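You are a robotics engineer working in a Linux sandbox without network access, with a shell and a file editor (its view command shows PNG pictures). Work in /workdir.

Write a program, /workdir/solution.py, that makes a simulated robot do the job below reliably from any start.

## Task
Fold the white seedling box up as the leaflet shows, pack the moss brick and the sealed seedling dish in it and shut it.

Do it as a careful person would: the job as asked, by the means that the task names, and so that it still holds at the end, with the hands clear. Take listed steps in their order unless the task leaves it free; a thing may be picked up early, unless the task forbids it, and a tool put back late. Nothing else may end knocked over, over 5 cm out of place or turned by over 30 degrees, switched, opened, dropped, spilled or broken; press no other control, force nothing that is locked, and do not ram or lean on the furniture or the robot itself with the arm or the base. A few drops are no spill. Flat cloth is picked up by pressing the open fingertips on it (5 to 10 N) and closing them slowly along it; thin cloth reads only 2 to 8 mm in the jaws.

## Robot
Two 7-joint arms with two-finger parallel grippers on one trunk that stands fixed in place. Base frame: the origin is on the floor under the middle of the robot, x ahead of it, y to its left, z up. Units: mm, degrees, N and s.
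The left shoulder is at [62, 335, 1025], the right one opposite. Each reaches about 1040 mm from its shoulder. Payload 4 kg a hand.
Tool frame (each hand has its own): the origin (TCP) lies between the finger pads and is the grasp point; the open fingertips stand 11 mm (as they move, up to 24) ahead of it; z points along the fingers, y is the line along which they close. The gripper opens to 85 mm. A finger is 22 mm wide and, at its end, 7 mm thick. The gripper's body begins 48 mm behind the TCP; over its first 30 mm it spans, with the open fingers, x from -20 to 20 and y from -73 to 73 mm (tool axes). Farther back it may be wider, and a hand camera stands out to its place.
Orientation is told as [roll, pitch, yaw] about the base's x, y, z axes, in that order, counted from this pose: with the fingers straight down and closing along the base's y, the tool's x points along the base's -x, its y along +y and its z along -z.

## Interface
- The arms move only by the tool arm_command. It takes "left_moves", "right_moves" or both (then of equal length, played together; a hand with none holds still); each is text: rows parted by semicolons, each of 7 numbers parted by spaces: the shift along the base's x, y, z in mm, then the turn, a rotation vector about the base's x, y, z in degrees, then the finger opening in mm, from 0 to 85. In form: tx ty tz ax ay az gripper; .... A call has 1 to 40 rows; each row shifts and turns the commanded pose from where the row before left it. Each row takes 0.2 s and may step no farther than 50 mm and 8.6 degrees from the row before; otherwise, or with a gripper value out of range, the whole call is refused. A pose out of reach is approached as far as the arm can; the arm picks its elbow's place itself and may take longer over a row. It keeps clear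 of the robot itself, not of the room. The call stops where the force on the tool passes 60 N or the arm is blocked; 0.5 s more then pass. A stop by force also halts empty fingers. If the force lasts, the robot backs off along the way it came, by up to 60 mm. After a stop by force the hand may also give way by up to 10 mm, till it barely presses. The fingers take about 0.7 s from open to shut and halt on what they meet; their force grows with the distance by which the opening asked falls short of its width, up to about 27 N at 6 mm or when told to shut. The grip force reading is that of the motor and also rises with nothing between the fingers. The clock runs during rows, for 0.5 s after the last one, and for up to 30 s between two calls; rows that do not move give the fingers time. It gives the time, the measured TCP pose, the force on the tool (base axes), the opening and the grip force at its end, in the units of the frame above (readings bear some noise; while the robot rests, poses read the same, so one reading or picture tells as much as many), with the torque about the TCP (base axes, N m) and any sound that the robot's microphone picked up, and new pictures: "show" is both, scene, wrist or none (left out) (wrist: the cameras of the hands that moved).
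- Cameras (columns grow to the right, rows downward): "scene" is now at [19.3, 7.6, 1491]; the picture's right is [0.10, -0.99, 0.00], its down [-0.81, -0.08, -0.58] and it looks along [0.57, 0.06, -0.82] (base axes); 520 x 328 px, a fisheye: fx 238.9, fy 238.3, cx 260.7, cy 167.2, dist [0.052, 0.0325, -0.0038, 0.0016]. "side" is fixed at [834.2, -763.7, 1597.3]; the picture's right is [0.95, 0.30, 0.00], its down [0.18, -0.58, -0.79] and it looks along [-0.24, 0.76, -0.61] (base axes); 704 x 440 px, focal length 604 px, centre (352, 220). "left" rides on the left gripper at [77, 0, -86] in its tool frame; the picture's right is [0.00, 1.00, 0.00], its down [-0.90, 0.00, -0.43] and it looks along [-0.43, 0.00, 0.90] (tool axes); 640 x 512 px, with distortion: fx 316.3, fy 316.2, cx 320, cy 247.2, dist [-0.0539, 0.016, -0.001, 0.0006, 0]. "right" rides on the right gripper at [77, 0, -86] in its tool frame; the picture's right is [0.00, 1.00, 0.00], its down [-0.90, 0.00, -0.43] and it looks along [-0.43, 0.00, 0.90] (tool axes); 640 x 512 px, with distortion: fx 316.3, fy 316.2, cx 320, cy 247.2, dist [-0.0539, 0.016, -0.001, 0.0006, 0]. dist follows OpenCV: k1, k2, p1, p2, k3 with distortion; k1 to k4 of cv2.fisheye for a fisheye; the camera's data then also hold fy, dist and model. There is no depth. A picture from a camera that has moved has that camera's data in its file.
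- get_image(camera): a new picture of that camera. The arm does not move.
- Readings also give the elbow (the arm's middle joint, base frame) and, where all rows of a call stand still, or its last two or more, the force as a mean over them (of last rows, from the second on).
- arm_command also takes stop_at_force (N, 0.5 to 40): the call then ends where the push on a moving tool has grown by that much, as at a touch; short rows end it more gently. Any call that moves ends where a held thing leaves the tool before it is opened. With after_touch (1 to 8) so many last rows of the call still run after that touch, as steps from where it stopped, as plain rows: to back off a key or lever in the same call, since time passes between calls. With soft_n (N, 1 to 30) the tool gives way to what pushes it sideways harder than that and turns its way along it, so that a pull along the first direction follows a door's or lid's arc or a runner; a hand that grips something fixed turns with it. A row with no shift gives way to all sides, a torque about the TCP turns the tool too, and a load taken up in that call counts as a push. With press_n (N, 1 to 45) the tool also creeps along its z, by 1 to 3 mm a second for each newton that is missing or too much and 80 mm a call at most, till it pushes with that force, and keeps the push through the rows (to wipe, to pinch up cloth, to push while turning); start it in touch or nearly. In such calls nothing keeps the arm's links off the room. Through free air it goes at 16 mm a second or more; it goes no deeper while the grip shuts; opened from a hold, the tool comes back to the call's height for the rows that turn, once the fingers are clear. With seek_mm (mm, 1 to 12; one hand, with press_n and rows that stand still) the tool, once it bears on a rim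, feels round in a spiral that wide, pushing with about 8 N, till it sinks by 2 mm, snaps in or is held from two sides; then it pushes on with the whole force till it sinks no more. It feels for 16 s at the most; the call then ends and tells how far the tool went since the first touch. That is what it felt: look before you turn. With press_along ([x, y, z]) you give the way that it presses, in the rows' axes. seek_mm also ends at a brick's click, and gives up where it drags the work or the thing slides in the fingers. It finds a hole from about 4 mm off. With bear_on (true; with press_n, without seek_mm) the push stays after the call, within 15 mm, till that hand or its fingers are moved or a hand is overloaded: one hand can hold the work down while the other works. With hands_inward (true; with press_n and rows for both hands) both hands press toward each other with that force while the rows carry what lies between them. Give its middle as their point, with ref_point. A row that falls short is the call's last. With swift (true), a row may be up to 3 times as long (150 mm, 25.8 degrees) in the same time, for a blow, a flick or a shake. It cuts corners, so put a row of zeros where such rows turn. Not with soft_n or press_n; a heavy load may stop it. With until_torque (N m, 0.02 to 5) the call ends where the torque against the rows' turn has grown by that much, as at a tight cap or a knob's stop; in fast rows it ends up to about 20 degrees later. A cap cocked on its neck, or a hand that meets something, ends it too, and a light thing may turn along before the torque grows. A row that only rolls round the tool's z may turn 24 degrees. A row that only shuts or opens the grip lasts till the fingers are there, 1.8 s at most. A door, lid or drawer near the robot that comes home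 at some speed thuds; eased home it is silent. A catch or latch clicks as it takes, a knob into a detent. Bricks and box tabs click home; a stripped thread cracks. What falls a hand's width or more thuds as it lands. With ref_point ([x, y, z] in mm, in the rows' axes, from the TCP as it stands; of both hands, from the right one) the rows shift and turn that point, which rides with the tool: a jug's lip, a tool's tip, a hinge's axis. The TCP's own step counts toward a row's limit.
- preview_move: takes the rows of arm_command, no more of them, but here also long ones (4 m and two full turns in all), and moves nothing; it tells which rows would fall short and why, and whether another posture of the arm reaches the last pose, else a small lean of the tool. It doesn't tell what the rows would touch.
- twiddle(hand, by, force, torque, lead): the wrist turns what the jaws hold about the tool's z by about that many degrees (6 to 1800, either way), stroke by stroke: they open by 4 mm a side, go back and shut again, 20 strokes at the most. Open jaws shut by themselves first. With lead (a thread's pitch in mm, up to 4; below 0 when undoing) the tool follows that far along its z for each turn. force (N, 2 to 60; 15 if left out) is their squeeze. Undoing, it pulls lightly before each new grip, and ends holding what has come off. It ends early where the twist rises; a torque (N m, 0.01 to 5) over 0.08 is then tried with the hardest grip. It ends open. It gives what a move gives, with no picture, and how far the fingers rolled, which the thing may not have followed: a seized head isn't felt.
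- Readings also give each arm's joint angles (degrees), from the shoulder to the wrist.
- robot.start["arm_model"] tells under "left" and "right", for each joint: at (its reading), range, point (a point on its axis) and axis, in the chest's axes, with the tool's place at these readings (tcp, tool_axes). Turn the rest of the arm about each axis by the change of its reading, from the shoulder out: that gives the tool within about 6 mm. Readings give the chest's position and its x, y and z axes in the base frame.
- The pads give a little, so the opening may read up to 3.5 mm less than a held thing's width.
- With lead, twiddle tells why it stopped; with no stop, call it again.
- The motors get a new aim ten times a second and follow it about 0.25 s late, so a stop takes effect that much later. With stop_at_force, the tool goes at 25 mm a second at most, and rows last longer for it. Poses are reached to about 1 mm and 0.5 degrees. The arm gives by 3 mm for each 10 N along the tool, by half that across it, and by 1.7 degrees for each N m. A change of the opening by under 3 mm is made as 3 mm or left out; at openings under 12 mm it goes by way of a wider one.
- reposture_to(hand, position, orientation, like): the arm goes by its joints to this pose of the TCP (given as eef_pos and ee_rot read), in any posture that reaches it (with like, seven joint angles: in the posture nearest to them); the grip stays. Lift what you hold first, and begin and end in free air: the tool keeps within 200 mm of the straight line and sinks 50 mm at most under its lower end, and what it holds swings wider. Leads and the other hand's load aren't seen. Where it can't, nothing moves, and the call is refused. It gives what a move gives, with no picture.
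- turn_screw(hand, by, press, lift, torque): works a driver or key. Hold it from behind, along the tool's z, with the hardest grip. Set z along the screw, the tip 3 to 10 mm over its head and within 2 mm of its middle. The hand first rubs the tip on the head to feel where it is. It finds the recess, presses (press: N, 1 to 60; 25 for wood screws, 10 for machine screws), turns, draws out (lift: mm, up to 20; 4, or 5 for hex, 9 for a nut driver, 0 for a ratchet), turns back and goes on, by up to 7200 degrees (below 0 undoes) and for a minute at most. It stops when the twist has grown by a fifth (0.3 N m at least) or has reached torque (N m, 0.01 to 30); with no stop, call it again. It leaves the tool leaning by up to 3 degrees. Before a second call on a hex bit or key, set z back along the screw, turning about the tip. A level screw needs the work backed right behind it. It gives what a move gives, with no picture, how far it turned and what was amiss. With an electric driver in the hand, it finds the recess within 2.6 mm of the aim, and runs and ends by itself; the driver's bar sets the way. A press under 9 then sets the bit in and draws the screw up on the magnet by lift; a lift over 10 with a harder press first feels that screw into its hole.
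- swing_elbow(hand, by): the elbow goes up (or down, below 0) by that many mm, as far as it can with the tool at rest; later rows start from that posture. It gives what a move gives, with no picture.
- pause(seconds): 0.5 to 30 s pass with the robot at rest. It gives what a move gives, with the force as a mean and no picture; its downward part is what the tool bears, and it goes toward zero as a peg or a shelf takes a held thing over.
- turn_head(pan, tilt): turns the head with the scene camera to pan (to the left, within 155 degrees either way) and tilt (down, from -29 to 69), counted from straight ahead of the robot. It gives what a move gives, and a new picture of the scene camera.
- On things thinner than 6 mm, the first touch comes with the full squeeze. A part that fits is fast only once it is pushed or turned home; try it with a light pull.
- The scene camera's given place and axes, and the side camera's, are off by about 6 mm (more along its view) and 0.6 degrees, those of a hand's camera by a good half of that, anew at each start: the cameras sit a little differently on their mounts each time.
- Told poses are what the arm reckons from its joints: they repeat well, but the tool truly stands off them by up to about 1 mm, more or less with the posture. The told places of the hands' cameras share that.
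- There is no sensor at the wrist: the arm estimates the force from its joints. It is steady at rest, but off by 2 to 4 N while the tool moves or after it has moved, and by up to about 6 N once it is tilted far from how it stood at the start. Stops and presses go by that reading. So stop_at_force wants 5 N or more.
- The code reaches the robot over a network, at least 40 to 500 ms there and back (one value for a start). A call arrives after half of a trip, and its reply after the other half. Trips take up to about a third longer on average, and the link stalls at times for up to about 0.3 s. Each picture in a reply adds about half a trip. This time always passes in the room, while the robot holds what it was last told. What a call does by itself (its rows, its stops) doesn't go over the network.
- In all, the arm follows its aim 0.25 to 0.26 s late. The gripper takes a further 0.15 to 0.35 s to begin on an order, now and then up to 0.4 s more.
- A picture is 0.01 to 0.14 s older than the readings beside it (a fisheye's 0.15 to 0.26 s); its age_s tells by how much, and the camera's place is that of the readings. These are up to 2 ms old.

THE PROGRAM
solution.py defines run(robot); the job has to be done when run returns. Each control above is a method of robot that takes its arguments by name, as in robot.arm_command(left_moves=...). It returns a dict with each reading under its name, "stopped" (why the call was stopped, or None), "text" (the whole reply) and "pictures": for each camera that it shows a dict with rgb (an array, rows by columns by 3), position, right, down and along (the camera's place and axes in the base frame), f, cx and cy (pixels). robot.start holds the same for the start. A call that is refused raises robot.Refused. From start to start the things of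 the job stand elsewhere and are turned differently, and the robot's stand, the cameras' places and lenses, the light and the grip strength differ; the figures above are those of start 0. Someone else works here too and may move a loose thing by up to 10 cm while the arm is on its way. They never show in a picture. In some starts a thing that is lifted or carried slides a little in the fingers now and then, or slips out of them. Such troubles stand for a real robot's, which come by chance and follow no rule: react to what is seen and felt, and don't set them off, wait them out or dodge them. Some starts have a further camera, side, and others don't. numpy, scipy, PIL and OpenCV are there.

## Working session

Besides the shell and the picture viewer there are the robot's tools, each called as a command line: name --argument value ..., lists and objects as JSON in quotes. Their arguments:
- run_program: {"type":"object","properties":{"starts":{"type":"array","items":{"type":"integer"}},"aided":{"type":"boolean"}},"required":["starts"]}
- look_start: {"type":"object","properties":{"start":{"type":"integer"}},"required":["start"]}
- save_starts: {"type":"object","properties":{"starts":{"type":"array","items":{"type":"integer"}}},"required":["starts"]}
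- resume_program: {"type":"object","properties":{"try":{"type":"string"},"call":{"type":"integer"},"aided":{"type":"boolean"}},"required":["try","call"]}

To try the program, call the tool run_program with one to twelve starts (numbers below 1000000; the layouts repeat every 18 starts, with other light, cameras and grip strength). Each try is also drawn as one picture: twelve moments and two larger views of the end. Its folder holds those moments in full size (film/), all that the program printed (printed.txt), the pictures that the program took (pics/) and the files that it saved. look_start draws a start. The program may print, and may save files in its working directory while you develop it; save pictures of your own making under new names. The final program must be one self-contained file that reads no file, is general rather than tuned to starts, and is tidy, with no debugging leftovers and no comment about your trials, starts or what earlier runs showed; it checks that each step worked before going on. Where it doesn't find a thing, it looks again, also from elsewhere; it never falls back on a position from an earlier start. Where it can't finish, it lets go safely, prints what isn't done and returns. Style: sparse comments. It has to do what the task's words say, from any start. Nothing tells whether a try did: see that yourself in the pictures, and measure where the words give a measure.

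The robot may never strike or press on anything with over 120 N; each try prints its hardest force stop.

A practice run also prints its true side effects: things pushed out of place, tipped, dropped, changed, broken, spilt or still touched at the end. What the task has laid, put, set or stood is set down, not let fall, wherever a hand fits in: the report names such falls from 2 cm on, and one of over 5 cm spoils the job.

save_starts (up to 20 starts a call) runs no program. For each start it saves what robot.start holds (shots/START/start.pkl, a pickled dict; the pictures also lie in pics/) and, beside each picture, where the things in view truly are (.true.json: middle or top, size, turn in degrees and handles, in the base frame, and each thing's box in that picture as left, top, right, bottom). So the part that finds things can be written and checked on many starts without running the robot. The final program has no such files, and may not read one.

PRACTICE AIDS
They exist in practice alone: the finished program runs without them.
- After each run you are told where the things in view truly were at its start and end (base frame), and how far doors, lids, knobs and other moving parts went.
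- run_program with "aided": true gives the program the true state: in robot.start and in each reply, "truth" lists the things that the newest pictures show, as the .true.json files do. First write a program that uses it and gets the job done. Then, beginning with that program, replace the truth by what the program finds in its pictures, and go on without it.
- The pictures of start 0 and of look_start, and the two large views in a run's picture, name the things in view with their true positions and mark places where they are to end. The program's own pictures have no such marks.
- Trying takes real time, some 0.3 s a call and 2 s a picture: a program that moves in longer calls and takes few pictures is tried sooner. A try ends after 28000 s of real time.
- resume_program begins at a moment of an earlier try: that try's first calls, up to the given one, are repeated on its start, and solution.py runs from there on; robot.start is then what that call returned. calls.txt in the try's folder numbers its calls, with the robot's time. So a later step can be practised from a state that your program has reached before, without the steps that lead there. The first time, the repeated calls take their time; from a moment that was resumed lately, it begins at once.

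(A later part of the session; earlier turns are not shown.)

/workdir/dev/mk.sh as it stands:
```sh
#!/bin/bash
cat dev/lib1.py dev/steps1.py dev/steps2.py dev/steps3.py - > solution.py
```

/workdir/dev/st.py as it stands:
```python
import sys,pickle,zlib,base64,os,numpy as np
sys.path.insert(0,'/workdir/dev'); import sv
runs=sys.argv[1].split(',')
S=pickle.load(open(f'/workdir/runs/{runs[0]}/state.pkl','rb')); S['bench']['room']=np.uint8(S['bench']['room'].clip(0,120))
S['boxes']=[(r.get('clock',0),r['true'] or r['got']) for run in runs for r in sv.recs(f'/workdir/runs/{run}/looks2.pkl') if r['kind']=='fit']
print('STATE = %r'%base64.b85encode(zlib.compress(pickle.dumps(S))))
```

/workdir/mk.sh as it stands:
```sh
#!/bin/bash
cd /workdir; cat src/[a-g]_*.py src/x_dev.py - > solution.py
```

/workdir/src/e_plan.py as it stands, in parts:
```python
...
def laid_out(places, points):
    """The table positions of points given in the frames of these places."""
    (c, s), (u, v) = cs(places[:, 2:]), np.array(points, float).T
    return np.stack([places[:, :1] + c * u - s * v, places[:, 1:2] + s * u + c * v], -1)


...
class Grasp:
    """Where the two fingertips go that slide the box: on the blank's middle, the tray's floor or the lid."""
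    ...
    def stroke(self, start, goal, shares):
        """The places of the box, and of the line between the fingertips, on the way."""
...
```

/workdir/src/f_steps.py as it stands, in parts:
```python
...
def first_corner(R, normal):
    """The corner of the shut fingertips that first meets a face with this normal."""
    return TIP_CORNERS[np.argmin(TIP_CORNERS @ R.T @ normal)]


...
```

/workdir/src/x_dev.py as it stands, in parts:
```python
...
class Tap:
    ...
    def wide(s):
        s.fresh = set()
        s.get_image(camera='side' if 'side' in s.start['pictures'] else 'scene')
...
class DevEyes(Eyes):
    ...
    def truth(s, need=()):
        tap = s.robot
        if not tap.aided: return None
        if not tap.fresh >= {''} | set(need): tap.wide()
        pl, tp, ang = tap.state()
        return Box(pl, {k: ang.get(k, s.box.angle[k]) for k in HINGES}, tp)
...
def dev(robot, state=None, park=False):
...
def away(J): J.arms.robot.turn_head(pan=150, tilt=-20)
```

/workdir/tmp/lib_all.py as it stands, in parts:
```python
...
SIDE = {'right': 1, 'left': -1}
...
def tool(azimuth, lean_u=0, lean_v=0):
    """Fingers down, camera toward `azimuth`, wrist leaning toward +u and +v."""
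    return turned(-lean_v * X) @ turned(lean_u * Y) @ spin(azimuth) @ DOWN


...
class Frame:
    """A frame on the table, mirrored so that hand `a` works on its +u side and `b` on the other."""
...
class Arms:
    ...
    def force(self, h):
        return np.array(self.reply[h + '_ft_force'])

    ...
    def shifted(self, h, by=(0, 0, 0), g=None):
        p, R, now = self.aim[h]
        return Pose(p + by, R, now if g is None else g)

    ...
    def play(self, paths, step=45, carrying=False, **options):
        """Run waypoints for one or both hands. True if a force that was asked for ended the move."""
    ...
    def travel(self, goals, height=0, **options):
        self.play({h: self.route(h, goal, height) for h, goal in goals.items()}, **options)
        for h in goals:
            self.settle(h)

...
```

```bash
cd /workdir; cat > tmp/fr.py <<'E'
def run(robot):
    J = dev(robot); A = J.arms; E = J.eyes
    def state():
        A.travel({h: A.shifted(h, 100 * Z + [0, -SIDE[h] * 80, 0]) for h in SIDE}); A.robot.wide(); return E.truth().place.copy()
    def places(p0, turn, d, n):
        return Grasp(E.box).stroke(p0, np.r_[laid_out(np.r_[laid_out(p0[None], [(0, 54)])[0, 0] + d, p0[2] + turn][None], [(0, -54)])[0, 0], p0[2] + turn], np.linspace(0, 1, n))[0]
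    def nooks(p0, spec, turn, d):
        P = places(p0, turn, d, 10)
        def at(h, p, z, out=0):
            u, v, az, du, dv = spec[h]
            return Frame(p)(u + out * du, v + out * dv, z, tool(az))
        A.travel({h: at(h, P[0], 40, 14) for h in SIDE}, 60)
        A.play({h: [at(h, P[0], 8, 14), at(h, P[0], -1.5, 14), at(h, P[0], -1.5), *[at(h, p, -1.5) for p in P]] for h in SIDE}, step=15)
        F = [A.force(h) for h in SIDE]
        A.play({h: [at(h, P[-1], -1.5, 6), at(h, P[-1], 30, 6)] for h in SIDE})
        p1 = state(); print('nooks', P[-1], p1 - P[-1], *F); return p1
    def friction(p0, turn, deep, apart):
        R = tool(35, 19); c = laid_out(p0[None], [(0, 20)])[0, 0]
        def at(h, k, z): return Frame((*c, -90 + turn * (k - .5)), h)(apart, 0, z, R, 0, first_corner(R, Z))
        A.travel({h: at(h, 0, 40) for h in SIDE}, 60)
        A.play({h: [at(h, 0, 10), at(h, 0, 2.8 - deep), *[at(h, k, 2.8 - deep) for k in np.linspace(0, 1, 12)]] for h in SIDE})
        F = [A.force(h) for h in SIDE]
        A.play({h: [at(h, 1, 30)] for h in SIDE})
        p1 = state(); print('friction', turn, deep, p1 - p0, *F); return p1
    A.robot.wide(); p = E.truth().place.copy()
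    p = nooks(p, {'left': (114.5, 119.5, 0, 1, .3), 'right': (-114.5, 119.5, 180, -1, .3)}, -30, [-20, 0])
    p = friction(p, -30, 7, 95)
    p = friction(p, 30, 7, 95)
    p = nooks(p, {'left': (114.5, 119.5, 0, 1, .3), 'right': (-96.5, -124.5, 180, -.7, -.7)}, -40, [-20, 0])
    away(J)
E
./mk.sh < tmp/fr.py
```

```text
(no output)
```

resume_program --try "runs/092_start19" --call 18 --aided true

```text
start 19: the program ran to its end; ended at 118 s after 24 calls; force stops 0; side effects: none; picture: runs/094_start19/film.png
truly, at the start (base frame, mm): white seedling box middle [604.0, 85.0, 741.0], turned 77.0 degrees; moss brick middle [793.0, -36.0, 748.0], turned -151.0 degrees; white seedling box inside top [602.0, 86.0, 743.0], turned 77.0 degrees; sealed seedling dish middle [669.0, -187.0, 748.0], turned -65.0 degrees; white seedling box right lid wing middle [457.0, 218.0, 741.0], turned to 0.0 degrees (shut 90.0, open 0.0); white seedling box lid middle [438.0, 122.0, 741.0], turned to -0.0 degrees (shut 90.0, open 0.0); white seedling box lid flap middle [363.0, 139.0, 741.0], turned to 0.0 degrees (shut 90.0, open 0.0); white seedling box back wall middle [518.0, 104.0, 741.0], turned to -0.0 degrees (shut 90.0, open 0.0); white seedling box right back ear middle [542.0, 209.0, 741.0], turned to 0.0 degrees (shut 90.0, open 0.0); white seedling box left lid wing middle [415.0, 28.0, 741.0], turned to 0.0 degrees (shut 90.0, open 0.0); white seedling box left back ear middle [496.0, 0.0, 741.0], turned to 0.0 degrees (shut 90.0, open 0.0); white seedling box right side middle [627.0, 190.0, 741.0], turned to 0.0 degrees (shut 90.0, open 0.0); white seedling box left side middle [580.0, -19.0, 741.0], turned to 0.0 degrees (shut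 90.0, open 0.0); white seedling box front wall middle [689.0, 66.0, 741.0], turned to -0.0 degrees (shut 90.0, open 0.0); white seedling box right front ear middle [714.0, 170.0, 741.0], turned to -0.0 degrees (shut 90.0, open 0.0); red vent plug middle [764.0, -205.0, 750.0], turned 135.0 degrees
truly, at the end (base frame, mm): white seedling box middle [545.0, 47.0, 742.0], turned 13.0 degrees; moss brick middle [793.0, -36.0, 748.0], turned -151.0 degrees; white seedling box inside top [545.0, 48.0, 743.0], turned 13.0 degrees; sealed seedling dish middle [669.0, -187.0, 748.0], turned -65.0 degrees; white seedling box right lid wing middle [603.0, 236.0, 742.0], turned to -0.0 degrees (shut 90.0, open 0.0); white seedling box right back ear middle [631.0, 154.0, 742.0], turned to -0.0 degrees (shut 90.0, open 0.0); white seedling box left front ear middle [460.0, -63.0, 742.0], turned to 0.0 degrees (shut 90.0, open 0.0); white seedling box lid middle [508.0, 212.0, 742.0], turned to 0.0 degrees (shut 90.0, open 0.0); white seedling box lid flap middle [491.0, 288.0, 742.0], turned to -0.0 degrees (shut 90.0, open 0.0); white seedling box inner wall middle [575.0, -85.0, 742.0], turned to -0.0 degrees (shut 90.0, open 0.0); white seedling box wall top middle [570.0, -62.0, 742.0], turned to 0.0 degrees (shut 90.0, open 0.0); box leaflet middle [831.0, 360.0, 873.0], turned -45.0 degrees; white seedling box back wall middle [526.0, 132.0, 742.0], turned to -0.0 degrees (shut 90.0, open 0.0); white seedling box front wall middle [564.0, -39.0, 742.0], turned to 0.2 degrees (shut 90.0, open 0.0); white seedling box right side middle [650.0, 70.0, 742.0], turned to -0.0 degrees (shut 90.0, open 0.0); white seedling box left side middle [441.0, 23.0, 742.0], turned to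 0.0 degrees (shut 90.0, open 0.0)
truly, parts that move: white seedling box right lid wing turns from 90 (shut) to 0 (open) degrees: 0 at the start, 0 to 0.2 on the way, -0 at the end; white seedling box lid turns from 90 (shut) to 0 (open) degrees: -0 at the start, -0 to 0.1 on the way, 0 at the end; white seedling box lid flap turns from 90 (shut) to 0 (open) degrees: 0 at the start, 0 to 0 on the way, -0 at the end; white seedling box back wall turns from 90 (shut) to 0 (open) degrees: -0 at the start, -0 to -0 on the way, -0 at the end; white seedling box right back ear turns from 90 (shut) to 0 (open) degrees: 0 at the start, 0 to 0.2 on the way, -0 at the end; white seedling box left lid wing turns from 90 (shut) to 0 (open) degrees: 0 at the start, 0 to 0 on the way, -0 at the end; white seedling box left back ear turns from 90 (shut) to 0 (open) degrees: 0 at the start, 0 to 0.1 on the way, 0.1 at the end; white seedling box right side turns from 90 (shut) to 0 (open) degrees: 0 at the start, 0 to 0.3 on the way, -0 at the end
nooks [570.9  60.3  47. ] [13.1  6.7  4. ] [ 1.1 -3.3  3.9] [-3.3  0.2  5.2]
friction -30 7 [  4.  -6. -15.] [ 3.4 -0.1  6. ] [-4.3 -0.1 12.3]
friction 30 7 [ 1.  4. 15.] [-4.8 -0.4  7.7] [6.5 0.7 7.8]
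nooks [537.3  46.   11. ] [7.7 1.  2. ] [ 2.7 -2.4  6.6] [-0.5  3.1  5.8]
```

```bash
cd /workdir; ls; wc -l src/*; cat mk.sh; cat dev/full.sh dev/res.sh; ls runs | tail -20
```

```text
dev
mk.sh
pics
runs
shots
solution.py
src
start0
tmp
   58 src/a_base.py
  281 src/b_arms.py
  143 src/c_box.py
  258 src/d_vision.py
  156 src/d_wbench.py
  105 src/d_xeyes.py
  136 src/e_plan.py
  400 src/f_steps.py
  133 src/f_zpack.py
   93 src/g_job.py
  120 src/x_dev.py
 1883 total
#!/bin/bash
cd /workdir; cat src/[a-g]_*.py src/x_dev.py - > solution.py
#!/bin/bash
cd /workdir; ./mk.sh <<E
def run(robot):
    TRUST[0] = ${1:-False}; J = dev(robot); J.run(); ${2:-pass}
E
#!/bin/bash
# res.sh RUN VERBOSE 'body'
cd /workdir; (python3 dev/st.py $1; cat <<E
def run(robot):
    J = dev(robot, STATE); VERBOSE[0] = $2; A, E, F, P = J.arms, J.eyes, J.folder, J.packer
    try:
        ${3:-J.work(Counter())}
    except Trouble as e: print(e)
    away(J)
E
) | ./mk.sh
075_start13
076_start13
077_start13
078_start13
079_start13
080_start13
081_start13
082_start13
083_start13
084_start13
085_start13
086_start13
087_start13
088_start13
089_start13
090_start13
091_start13
092_start19
093_start19
094_start19
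```

```bash
cd /workdir; cat src/a_base.py src/b_arms.py src/c_box.py
```

```text
"""Fold the seedling box, pack the moss brick and the dish, and shut the lid.

Box frame: origin on the table under the middle of the box's floor, u to its right,
v toward the lid, z up. Units are mm, degrees and N.
"""
import copy
import re
from collections import Counter, namedtuple

import cv2
import numpy as np
from scipy import ndimage
from scipy.spatial.transform import Rotation

X, Y, Z = np.eye(3)
SIDE = {'right': 1, 'left': -1}
TABLE = 740.0

Pose = namedtuple('Pose', 'p R g')


class Trouble(Exception):
    """A step did not go as it should."""


def unit(v):
    v = np.asarray(v, float)
    return v / np.linalg.norm(v, axis=-1, keepdims=True)


def cs(angle):
    return np.cos(np.radians(angle)), np.sin(np.radians(angle))


def wrap(angle, period=360):
    return (angle + period / 2) % period - period / 2


def excess(value, limit, scale):
    return (np.maximum(value - limit, 0) / scale) ** 2


def heading(v):
    return np.degrees(np.arctan2(v[..., 1], v[..., 0]))


def turned(vector):
    return Rotation.from_rotvec(np.array(vector, float), degrees=True).as_matrix()


def turn_between(R0, R1):
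    return Rotation.from_matrix(R1 @ R0.T).as_rotvec(degrees=True)


def spin(angle):
    c, s = cs(angle)
    return np.array([[c, -s, 0], [s, c, 0], [0, 0, 1]])


# ---------------------------------------------------------------- arms

DOWN = np.diag([1.0, -1.0, -1.0])
RPY_ZERO = np.diag([-1.0, 1.0, -1.0])
OUTER, INNER, MIDDLE = (11, 0, 0), (-11, 0, 0), (0, 0, 0)  # fingertip edges: camera side, far side
CAMERA = np.array([77, 0, -86])
SWIVEL = 30


def tool(azimuth, lean_u=0, lean_v=0):
    """Fingers down, camera toward `azimuth`, wrist leaning toward +u and +v."""
    return turned(-lean_v * X) @ turned(lean_u * Y) @ spin(azimuth) @ DOWN


def tool_angles(R):
    lean_u = np.degrees(np.arcsin(-R[0, 2]))
    lean_v = np.degrees(np.arctan2(-R[1, 2], -R[2, 2]))
    return np.array([heading(DOWN @ tool(0, lean_u, lean_v).T @ R[:, 0]), lean_u, lean_v])


def finger_reach(opening):
    """How far the fingertips stand ahead of the TCP."""
    return np.sqrt(57.5 ** 2 - (opening / 2 - 5.5) ** 2) - 33


def hand_spheres(pose):
    """The gripper, its camera and the wrist as rows of x, y, z, radius."""
    p, R, g = pose
    tip, half = finger_reach(min(g, 85)), g / 2
    chains = [[(0, s * (half + 3), tip - 4, 12), (0, s * (half + 8), tip - 38, 15), (0, s * (half / 3 + 42), -62, 23)] for s in (-1, 1)]
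    chains += [[(0, 0, -80, 36), (0, 0, -190, 48), (0, 0, -310, 55)]]
    spheres = np.vstack([np.linspace(a, b, 4) for chain in chains for a, b in zip(chain, chain[1:])] + [(84, 0, -98, 27)])
    return np.c_[p + spheres[:, :3] @ R.T, spheres[:, 3]]


class Frame:
    """A frame on the table, mirrored so that hand `a` works on its +u side and `b` on the other."""

    def __init__(self, place, a='right'):
        self.a, self.b = a, 'left' if a == 'right' else 'right'
        self.origin = np.array([place[0], place[1], TABLE])
        self.axes = spin(place[2]) @ np.diag([SIDE[a], 1, 1])

    def __call__(self, u, v, z, R, g=0, edge=MIDDLE):
        """The pose that puts this edge of the fingertips at (u, v, z)."""
        offset = R @ (np.array(edge, float) + finger_reach(g) * Z)
        return Pose(self.origin + self.axes @ (np.array([u, v, z], float) - offset),
                    self.axes @ R @ np.diag([1, SIDE[self.a], 1]), g)

    def way(self, u, v, z):
        return self.axes @ np.array([u, v, z], float)

    def local(self, point):
        return self.axes.T @ (point - self.origin)


class Linkage:
    """Kinematics of one arm."""

    def __init__(self, model, chest, side):
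        self.side = side
        self.zero, self.range = np.array(model['at']), np.array(model['range'])
        self.points, self.axes = np.array(model['point']) + chest, np.array(model['axis'])
        self.tcp, self.R = np.array(model['tcp']) + chest, np.array(model['tool_axes']).T
        self.shoulder = self.points[1]
        self.upper, self.fore, self.hand = np.linalg.norm(
            np.diff([*self.points[1::2], self.tcp], axis=0), axis=1)

    def forward(self, q):
        R, t, points, axes = np.eye(3), np.zeros(3), [], []
        for point, axis, angle in zip(self.points, self.axes, q - self.zero):
            points.append(R @ point + t)
            axes.append(R @ axis)
            Q = turned(unit(axis) * angle)
            t, R = t + R @ (point - Q @ point), R @ Q
        return R @ self.tcp + t, R @ self.R, np.array(points), np.array(axes)

    def circle(self, wrist):
        along = unit(wrist - self.shoulder)
        up = unit(Z - along[..., 2:] * along)
        return along, up, self.side * np.cross(along, up)

    def swivel(self, q):
        """The elbow's angle outward from straight above the line from shoulder to wrist."""
        points = self.forward(q)[2]
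        _, up, out = self.circle(points[5])
        arm = points[3] - self.shoulder
        return np.degrees(np.arctan2(arm @ out, arm @ up))

    def posture(self, p, R):
        """Wrist, elbow, stretch and last joint's angle for TCP poses, with the elbow a little out."""
        wrist = p - self.hand * R[..., 2]
        stretch = np.linalg.norm(wrist - self.shoulder, axis=-1)
        along, up, out = self.circle(wrist)
        d = np.minimum(stretch, self.upper + self.fore - 1)[..., None]
        ahead = (self.upper ** 2 - self.fore ** 2 + d ** 2) / (2 * d)
        c, s = cs(SWIVEL)
        elbow = self.shoulder + ahead * along + np.sqrt(np.maximum(self.upper ** 2 - ahead ** 2, 0)) * (c * up + s * out)
        fore = wrist - elbow
        roll = np.degrees(np.arctan2((fore * R[..., 1]).sum(-1), (fore * R[..., 0]).sum(-1)))
        return wrist, elbow, stretch, self.side * roll

    def strain(self, p, R):
        """How awkward TCP poses are: 0 is easy, from about 1 on the arm is near a limit."""
        wrist, _, stretch, roll = self.posture(p, R)
        return (excess(stretch, 675, 45) + excess(stretch, 718, 8) + excess(np.abs(roll), 135, 30) + excess(-stretch, -340, 60)
                + excess(-wrist[..., 0], -255, 45) + excess(self.side * wrist[..., 1], 150, 120))

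    def within_reach(self, pose):
        """The pose, drawn level toward the shoulder if it is too far."""
        wrist, _, stretch, _ = self.posture(pose.p, pose.R)
        return pose._replace(p=pose.p + 1.3 * max(0, stretch - 720) * unit((self.shoulder - wrist) * [1, 1, 0]))

    def solve(self, p, R, q):
        q = np.array(q, float)
        for _ in range(60):
            tcp, axes_now, points, axes = self.forward(q)
            swivel = self.swivel(q)
            miss = np.r_[(p - tcp) / 300, np.radians(turn_between(axes_now, R)), np.radians(SWIVEL - swivel)]
            if np.abs(miss).max() < 2e-3:
                return q if np.all((q > self.range[:, 0]) & (q < self.range[:, 1])) else None
            slope = [10 * (self.swivel(q + 0.1 * d) - swivel) for d in np.eye(7)[:4]] + [0, 0, 0]
            J = np.vstack([np.cross(axes, tcp - points).T / 300, axes.T, slope])
            step = np.degrees(J.T @ np.linalg.solve(J @ J.T + 1e-3 * np.eye(7), miss))
            q += step * min(1, 20 / np.abs(step).max())
        return None


class Arms:
    """Keeps the commanded poses and turns waypoints into rows."""

    def __init__(self, robot):
        self.robot, self.reply = robot, robot.start
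        chest = np.array(self.reply['chest position'])
        self.linkage = {h: Linkage(robot.start['arm_model'][h], chest, SIDE[h]) for h in SIDE}
        self.doubt = dict.fromkeys(SIDE, 0.2)
        self.aim = {h: self.measured(h)._replace(g=min(85.0, self.width(h))) for h in SIDE}

    def measured(self, h):
        R = Rotation.from_euler('xyz', self.reply[h + '_ee_rot'], degrees=True).as_matrix() @ RPY_ZERO
        return Pose(np.array(self.reply[h + '_eef_pos']), R, self.width(h))

    def width(self, h):
        return self.reply[h + '_grip_width']

    def force(self, h):
        return np.array(self.reply[h + '_ft_force'])

    def joints(self, h):
        return np.array(self.reply[h + '_joint angles'])

    def spheres(self):
        spheres = []
        for h in SIDE:
            shoulder, elbow, wrist = np.c_[self.linkage[h].forward(self.joints(h))[2][1::2], [60, 60, 55]]
            spheres += [hand_spheres(self.measured(h)), np.linspace(shoulder, elbow, 7), np.linspace(elbow, wrist, 6)]
        return np.vstack(spheres)

    def tip(self, h, edge=MIDDLE):
        p, R, g = self.measured(h)
        return p + R @ (np.array(edge) + finger_reach(min(g, 85)) * Z)

    def shifted(self, h, by=(0, 0, 0), g=None):
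        p, R, now = self.aim[h]
        return Pose(p + by, R, now if g is None else g)

    def anchor(self, h):
        """Take the measured pose as the commanded one, which the robot has changed by itself."""
        self.aim[h] = self.measured(h)._replace(g=self.aim[h].g)
        self.doubt[h] = 100.0

    def settle(self, h):
        """In free air the measured place tells the commanded one."""
        gain = self.doubt[h] / (self.doubt[h] + 0.2)
        self.aim[h] = self.shifted(h, gain * (self.measured(h).p - self.aim[h].p))
        self.doubt[h] *= 1 - gain

    def rows(self, paths, step):
        rows = []
        now = {h: self.aim[h] for h in paths}
        for k in range(max(map(len, paths.values()))):
            goal = {h: path[min(k, len(path) - 1)] for h, path in paths.items()}
            leg = {h: np.r_[goal[h].p - now[h].p, turn_between(now[h].R, goal[h].R)] for h in paths}
            size = max(max(np.linalg.norm(d[:3]) / step, np.linalg.norm(d[3:]) / 8) for d in leg.values())
            n = max(1, int(np.ceil(size - 1e-6)))
            rows += [(k, {h: np.r_[leg[h] / n, goal[h].g] for h in paths})] * n
            now = goal
        return rows

    def play(self, paths, step=45, carrying=False, **options):
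        """Run waypoints for one or both hands. True if a force that was asked for ended the move."""
        rows = self.rows(paths, step)
        for first in range(0, len(rows), 40):
            batch = rows[first:first + 40]
            moves = {h + '_moves': ';'.join(' '.join('%.3f' % x for x in row[h]) for _, row in batch) for h in paths}
            self.reply = self.robot.arm_command(**moves, **options)
            stopped = self.reply['stopped']
            last = re.search(r'row (\d+)', stopped or '')
            batch = batch[:int(last.group(1))] if last else batch
            for h in paths:
                p, R, _ = self.aim[h]
                for _, row in batch:
                    p, R = p + row[h][:3], turned(row[h][3:6]) @ R
                self.aim[h] = Pose(p, R, batch[-1][1][h][6])
                if 'press_n' in options:
                    self.aim[h], self.doubt[h] = self.aim[h]._replace(p=self.measured(h).p), 100.0
            short = re.search(r'short by ([\d.]+) mm', self.reply['text'])
            if not stopped and not short:
                continue
            for h in paths:
                self.anchor(h)
            if stopped and 'as much as was asked' in stopped:
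                return True
            if stopped and 'left the tool' in stopped and not carrying:
                rest = {h: path[min(batch[-1][0], len(path) - 1):] for h, path in paths.items()}
                return self.play(rest, step, **options)
            raise Trouble(stopped or 'a pose is out of reach')
        return False

    def move(self, h, *path, **options):
        return self.play({h: path}, **options)

    def free(self, h, *path, **options):
        """A move that ends in free air."""
        self.move(h, *path, **options)
        self.settle(h)

    def grip(self, h, opening, **options):
        self.move(h, *[self.shifted(h, g=opening)] * 3, **options)

    def bear(self, h, force):
        self.move(h, *[self.aim[h]] * 4, press_n=force, press_along=[0, 0, -1], bear_on=True)

    def route(self, h, goal, height):
        """Up to `height`, across and down, rolling the way that the last joint allows."""
        start = self.aim[h]
        first, change = tool_angles(start.R), tool_angles(goal.R) - tool_angles(start.R)
        roll = SIDE[h] * (self.linkage[h].posture(goal.p, goal.R)[3] - self.joints(h)[6])
        change[0] = roll + wrap(change[0] - roll)
        p0, p1 = [np.r_[q.p[:2], max(q.p[2], TABLE + height + 24)] for q in (start, goal)]
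        across = [Pose(p0 + (p1 - p0) * t, tool(*first + change * t), goal.g) for t in (0.25, 0.5, 0.75, 1)]
        return [*map(self.linkage[h].within_reach, [start._replace(p=p0), *across]), goal]

    def travel(self, goals, height=0, **options):
        self.play({h: self.route(h, goal, height) for h, goal in goals.items()}, **options)
        for h in goals:
            self.settle(h)

    def park(self, *hands):
        poses = {h: Frame((410, 0, -90), h)(390, 0, 300, tool(5, 14), 85) for h in hands}
        self.travel(poses, 200)
        for h in hands:
            self.mind_elbow(h)

    def viewpoint(self, h, target, azimuth, distance):
        """An easy pose from which the hand's camera sees the target clear of the fingers."""
        leans = np.array([(u, v) for u in range(-40, 41, 10) for v in range(-40, 41, 10)])
        R = np.array([tool(azimuth, *lean) for lean in leans])
        p = target - R @ (CAMERA + distance * unit([-0.3, 0, 1]))
        best = np.argmin(self.linkage[h].strain(p, R) + (leans ** 2).sum(1) / 2500)
        return Pose(p[best], R[best], 85)

    def mind_elbow(self, h):
        """Bring an elbow that has wandered back to a little outward."""
        if 5 < self.linkage[h].swivel(self.joints(h)) < 75:
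            return
        p, R, _ = self.aim[h]
        q = self.linkage[h].solve(p, R, self.joints(h))
        if q is None:
            return
        rpy = Rotation.from_matrix(R @ RPY_ZERO).as_euler('xyz', degrees=True)
        try:
            self.reply = self.robot.reposture_to(hand=h, position=p.tolist(), orientation=rpy.tolist(), like=q.tolist())
        except self.robot.Refused:
            return
        if self.reply['stopped']:
            self.anchor(h)
        else:
            self.doubt[h] = 0.2


# ---------------------------------------------------------------- the box

HALF_U, HALF_V, WALL, RIDGE, INNER_WALL = 86.5, 66.5, 41.0, 7.0, 38.0
LID_U, LID, WING, FLAP, TAB, CARD = 82.0, 122.8, 33.0, 32.7, 3.0, 2.8
LID_FOLD = HALF_V + WALL
FLAP_FOLD = LID_FOLD + LID

Panel = namedtuple('Panel', 'parent fold outward corners cut')


def blank_panels():
    """Each panel as it lies flat: its fold, its corners and which of its edges are cut."""
    def whole(parent, fold, outward, half, cut):
        corners = half + [(-u, v) for u, v in half[::-1]]
        return Panel(parent, fold, outward, corners, cut + cut[-2::-1] + '0')

    panels = {
        'floor': whole(None, (0, 0), (0, 1), [(HALF_U, -HALF_V), (HALF_U, HALF_V)], '00'),
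        'front': whole('floor', (0, -HALF_V), (0, -1), [(87.3, -HALF_V), (87.3, -107.5)], '10'),
        'top': whole('front', (0, -107.5), (0, -1), [(85, -107.5), (85, -114.5)], '00'),
        'inner': whole('top', (0, -114.5), (0, -1), [(83, -114.5), (80, -152.5)], '11'),
        'back': whole('floor', (0, HALF_V), (0, 1), [(HALF_U, HALF_V), (HALF_U, LID_FOLD)], '10'),
        'lid': whole('back', (0, LID_FOLD), (0, 1), [(LID_U, LID_FOLD), (LID_U, FLAP_FOLD)], '00'),
        'flap': whole('lid', (0, FLAP_FOLD), (0, 1), [(77, FLAP_FOLD), (66, FLAP_FOLD + FLAP)], '11'),
    }
    for h, s in SIDE.items():
        def half(parent, fold, outward, corners, cut):
            return Panel(parent, (s * fold[0], fold[1]), (s * outward[0], outward[1]),
                         [(s * u, v) for u, v in corners], cut)
        panels[h + ' side'] = half('floor', (HALF_U, 0), (1, 0), [
            (HALF_U, -63.2), (127.5, -63.2), (127.5, 63.2), (HALF_U, 63.2)], '0100')
        panels[h + ' front ear'] = half(h + ' side', (0, -63.2), (0, -1), [
            (88.5, -63.2), (88.5, -115), (115.5, -115), (125.5, -95), (125.5, -63.2)], '11110')
        panels[h + ' back ear'] = half(h + ' side', (0, 63.2), (0, 1), [
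            (88.5, 63.2), (88.5, 110.5), (117.5, 110.5), (125.5, 91), (125.5, 63.2)], '11110')
        panels[h + ' wing'] = half('lid', (LID_U, 0), (1, 0), [
            (LID_U, 112), (88, 114), (105, 130), (115, 150), (115, 211), (LID_U, 223)], '011110')
    return panels


PANELS = blank_panels()
NAMES = list(PANELS)
HINGES = NAMES[1:]
SLOTS = [[(s * u, v) for u, v in ((29.5, -62.5), (66, -62.5), (66, -58), (29.5, -58))] for s in (-1, 1)]

Item = namedtuple('Item', 'name length width slot')
BRICK, DISH = Item('moss brick', 75, 48, -33), Item('seedling dish', 54, 54, 42)
ITEM_HEIGHT = 17


def sides_of(corners):
    """Start, end and outward normal of each side of a convex polygon."""
    start = np.c_[corners, np.zeros(len(corners))]
    end = np.roll(start, -1, axis=0)
    normal = unit(np.cross(end - start, Z))
    return start, end, normal * np.sign(((start - start.mean(0)) * normal).sum(1, keepdims=True))


def edge_samples(spacing=5):
    """Points along all edges: panel, place, outward normal, and the panel across the fold (-1 cut, -2 slot)."""
    rows = []

    def add(k, start, end, normal, across):
        length = np.linalg.norm(end - start)
        n = max(1, round((length - 4) / spacing))
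        rows.extend((k, start + (end - start) * (2 + (length - 4) * (i + 0.5) / n) / length, normal, across) for i in range(n))

    for k, (name, panel) in enumerate(PANELS.items()):
        for start, end, normal, cut in zip(*sides_of(panel.corners), panel.cut):
            folds = [j for j, (other, p) in enumerate(PANELS.items()) if p.parent and name in (other, p.parent)
                     and max(abs((q[:2] - p.fold) @ p.outward) for q in (start, end)) < 0.1]
            if cut == '1':
                add(k, start, end, normal, -1)
            elif folds:
                add(k, start, end, normal, folds[0] if folds[0] != k else NAMES.index(panel.parent))
    for slot in SLOTS:
        for start, end, normal in zip(*sides_of(slot)):
            add(0, start, end, -normal, -2)
    panel, point, normal, across = (np.array(column) for column in zip(*rows))
    point[(point[:, 1] < -152) & (np.abs(np.abs(point[:, 0]) - 47) < 17), 1] -= TAB
    return panel, point, normal, across


def half_planes():
    planes = np.zeros((len(PANELS), 6, 3))
    for k, panel in enumerate(PANELS.values()):
        start, _, normal = sides_of(panel.corners)
        planes[k, :len(start)] = np.c_[normal[:, :2], -(start * normal).sum(1)]
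    return planes


def family(name):
    """The panel and all that hang on it."""
    return [name] + [kin for child, panel in PANELS.items() if panel.parent == name for kin in family(child)]


EDGE_PANEL, EDGE_POINT, EDGE_NORMAL, EDGE_ACROSS = edge_samples()
HALF_PLANES = half_planes()
LID_POINT = np.mgrid[-70:71:14, LID_FOLD + 12:FLAP_FOLD:14, 0:1].reshape(3, -1).T


class Box:
    """Where the box is and how far each panel is folded. Tipped, it lies on its back wall."""

    def __init__(self, place, angle=None, tipped=False):
        self.place = np.array([place[0], place[1], wrap(place[2])], float)
        self.angle = dict(angle or dict.fromkeys(HINGES, 0.0))
        self.tipped = tipped

    def but(self, place=None, angle=()):
        return Box(self.place if place is None else place, {**self.angle, **dict(angle)}, self.tipped)

    def locked(self):
        return self.angle['front'] > 78 and self.angle['top'] + self.angle['inner'] > 160

    def frames(self):
        """For each panel, the turn and shift that take its flat mid-plane to the base frame."""
        frames = {'floor': np.eye(4)}
        for name in HINGES:
            parent, fold, outward = PANELS[name][:3]
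            (c, s), out, hinge = cs(self.angle[name]), np.r_[outward, 0], np.eye(4)
            hinge[:3, :3] += (c - 1) * (np.outer(out, out) + np.outer(Z, Z)) + s * (np.outer(Z, out) - np.outer(out, Z))
            hinge[:3, 3] = (np.eye(3) - hinge[:3, :3])[:, :2] @ fold
            frames[name] = frames[parent] @ hinge
        base = np.eye(4)
        base[:3] = np.c_[spin(self.place[2]), [*self.place[:2], TABLE + CARD / 2]]
        if self.tipped:
            base = base @ np.linalg.inv(frames['back'])
        T = base @ np.array(list(frames.values()))
        return T[:, :3, :3], T[:, :3, 3]

    def points(self):
        """Points along the panels' edges and across the lid."""
        (R, t), k, lid = self.frames(), EDGE_PANEL[::3], NAMES.index('lid')
        return np.vstack([np.einsum('nij,nj->ni', R[k], EDGE_POINT[::3]) + t[k], LID_POINT @ R[lid].T + t[lid]])

    def height(self):
        return self.points()[:, 2].max() - TABLE

    def outside_tray(self, xy):
        """How far these points are outside the walls."""
        return (np.abs((xy - self.place[:2]) @ spin(self.place[2])[:2, :2]) - [HALF_U, HALF_V]).max(-1)
```

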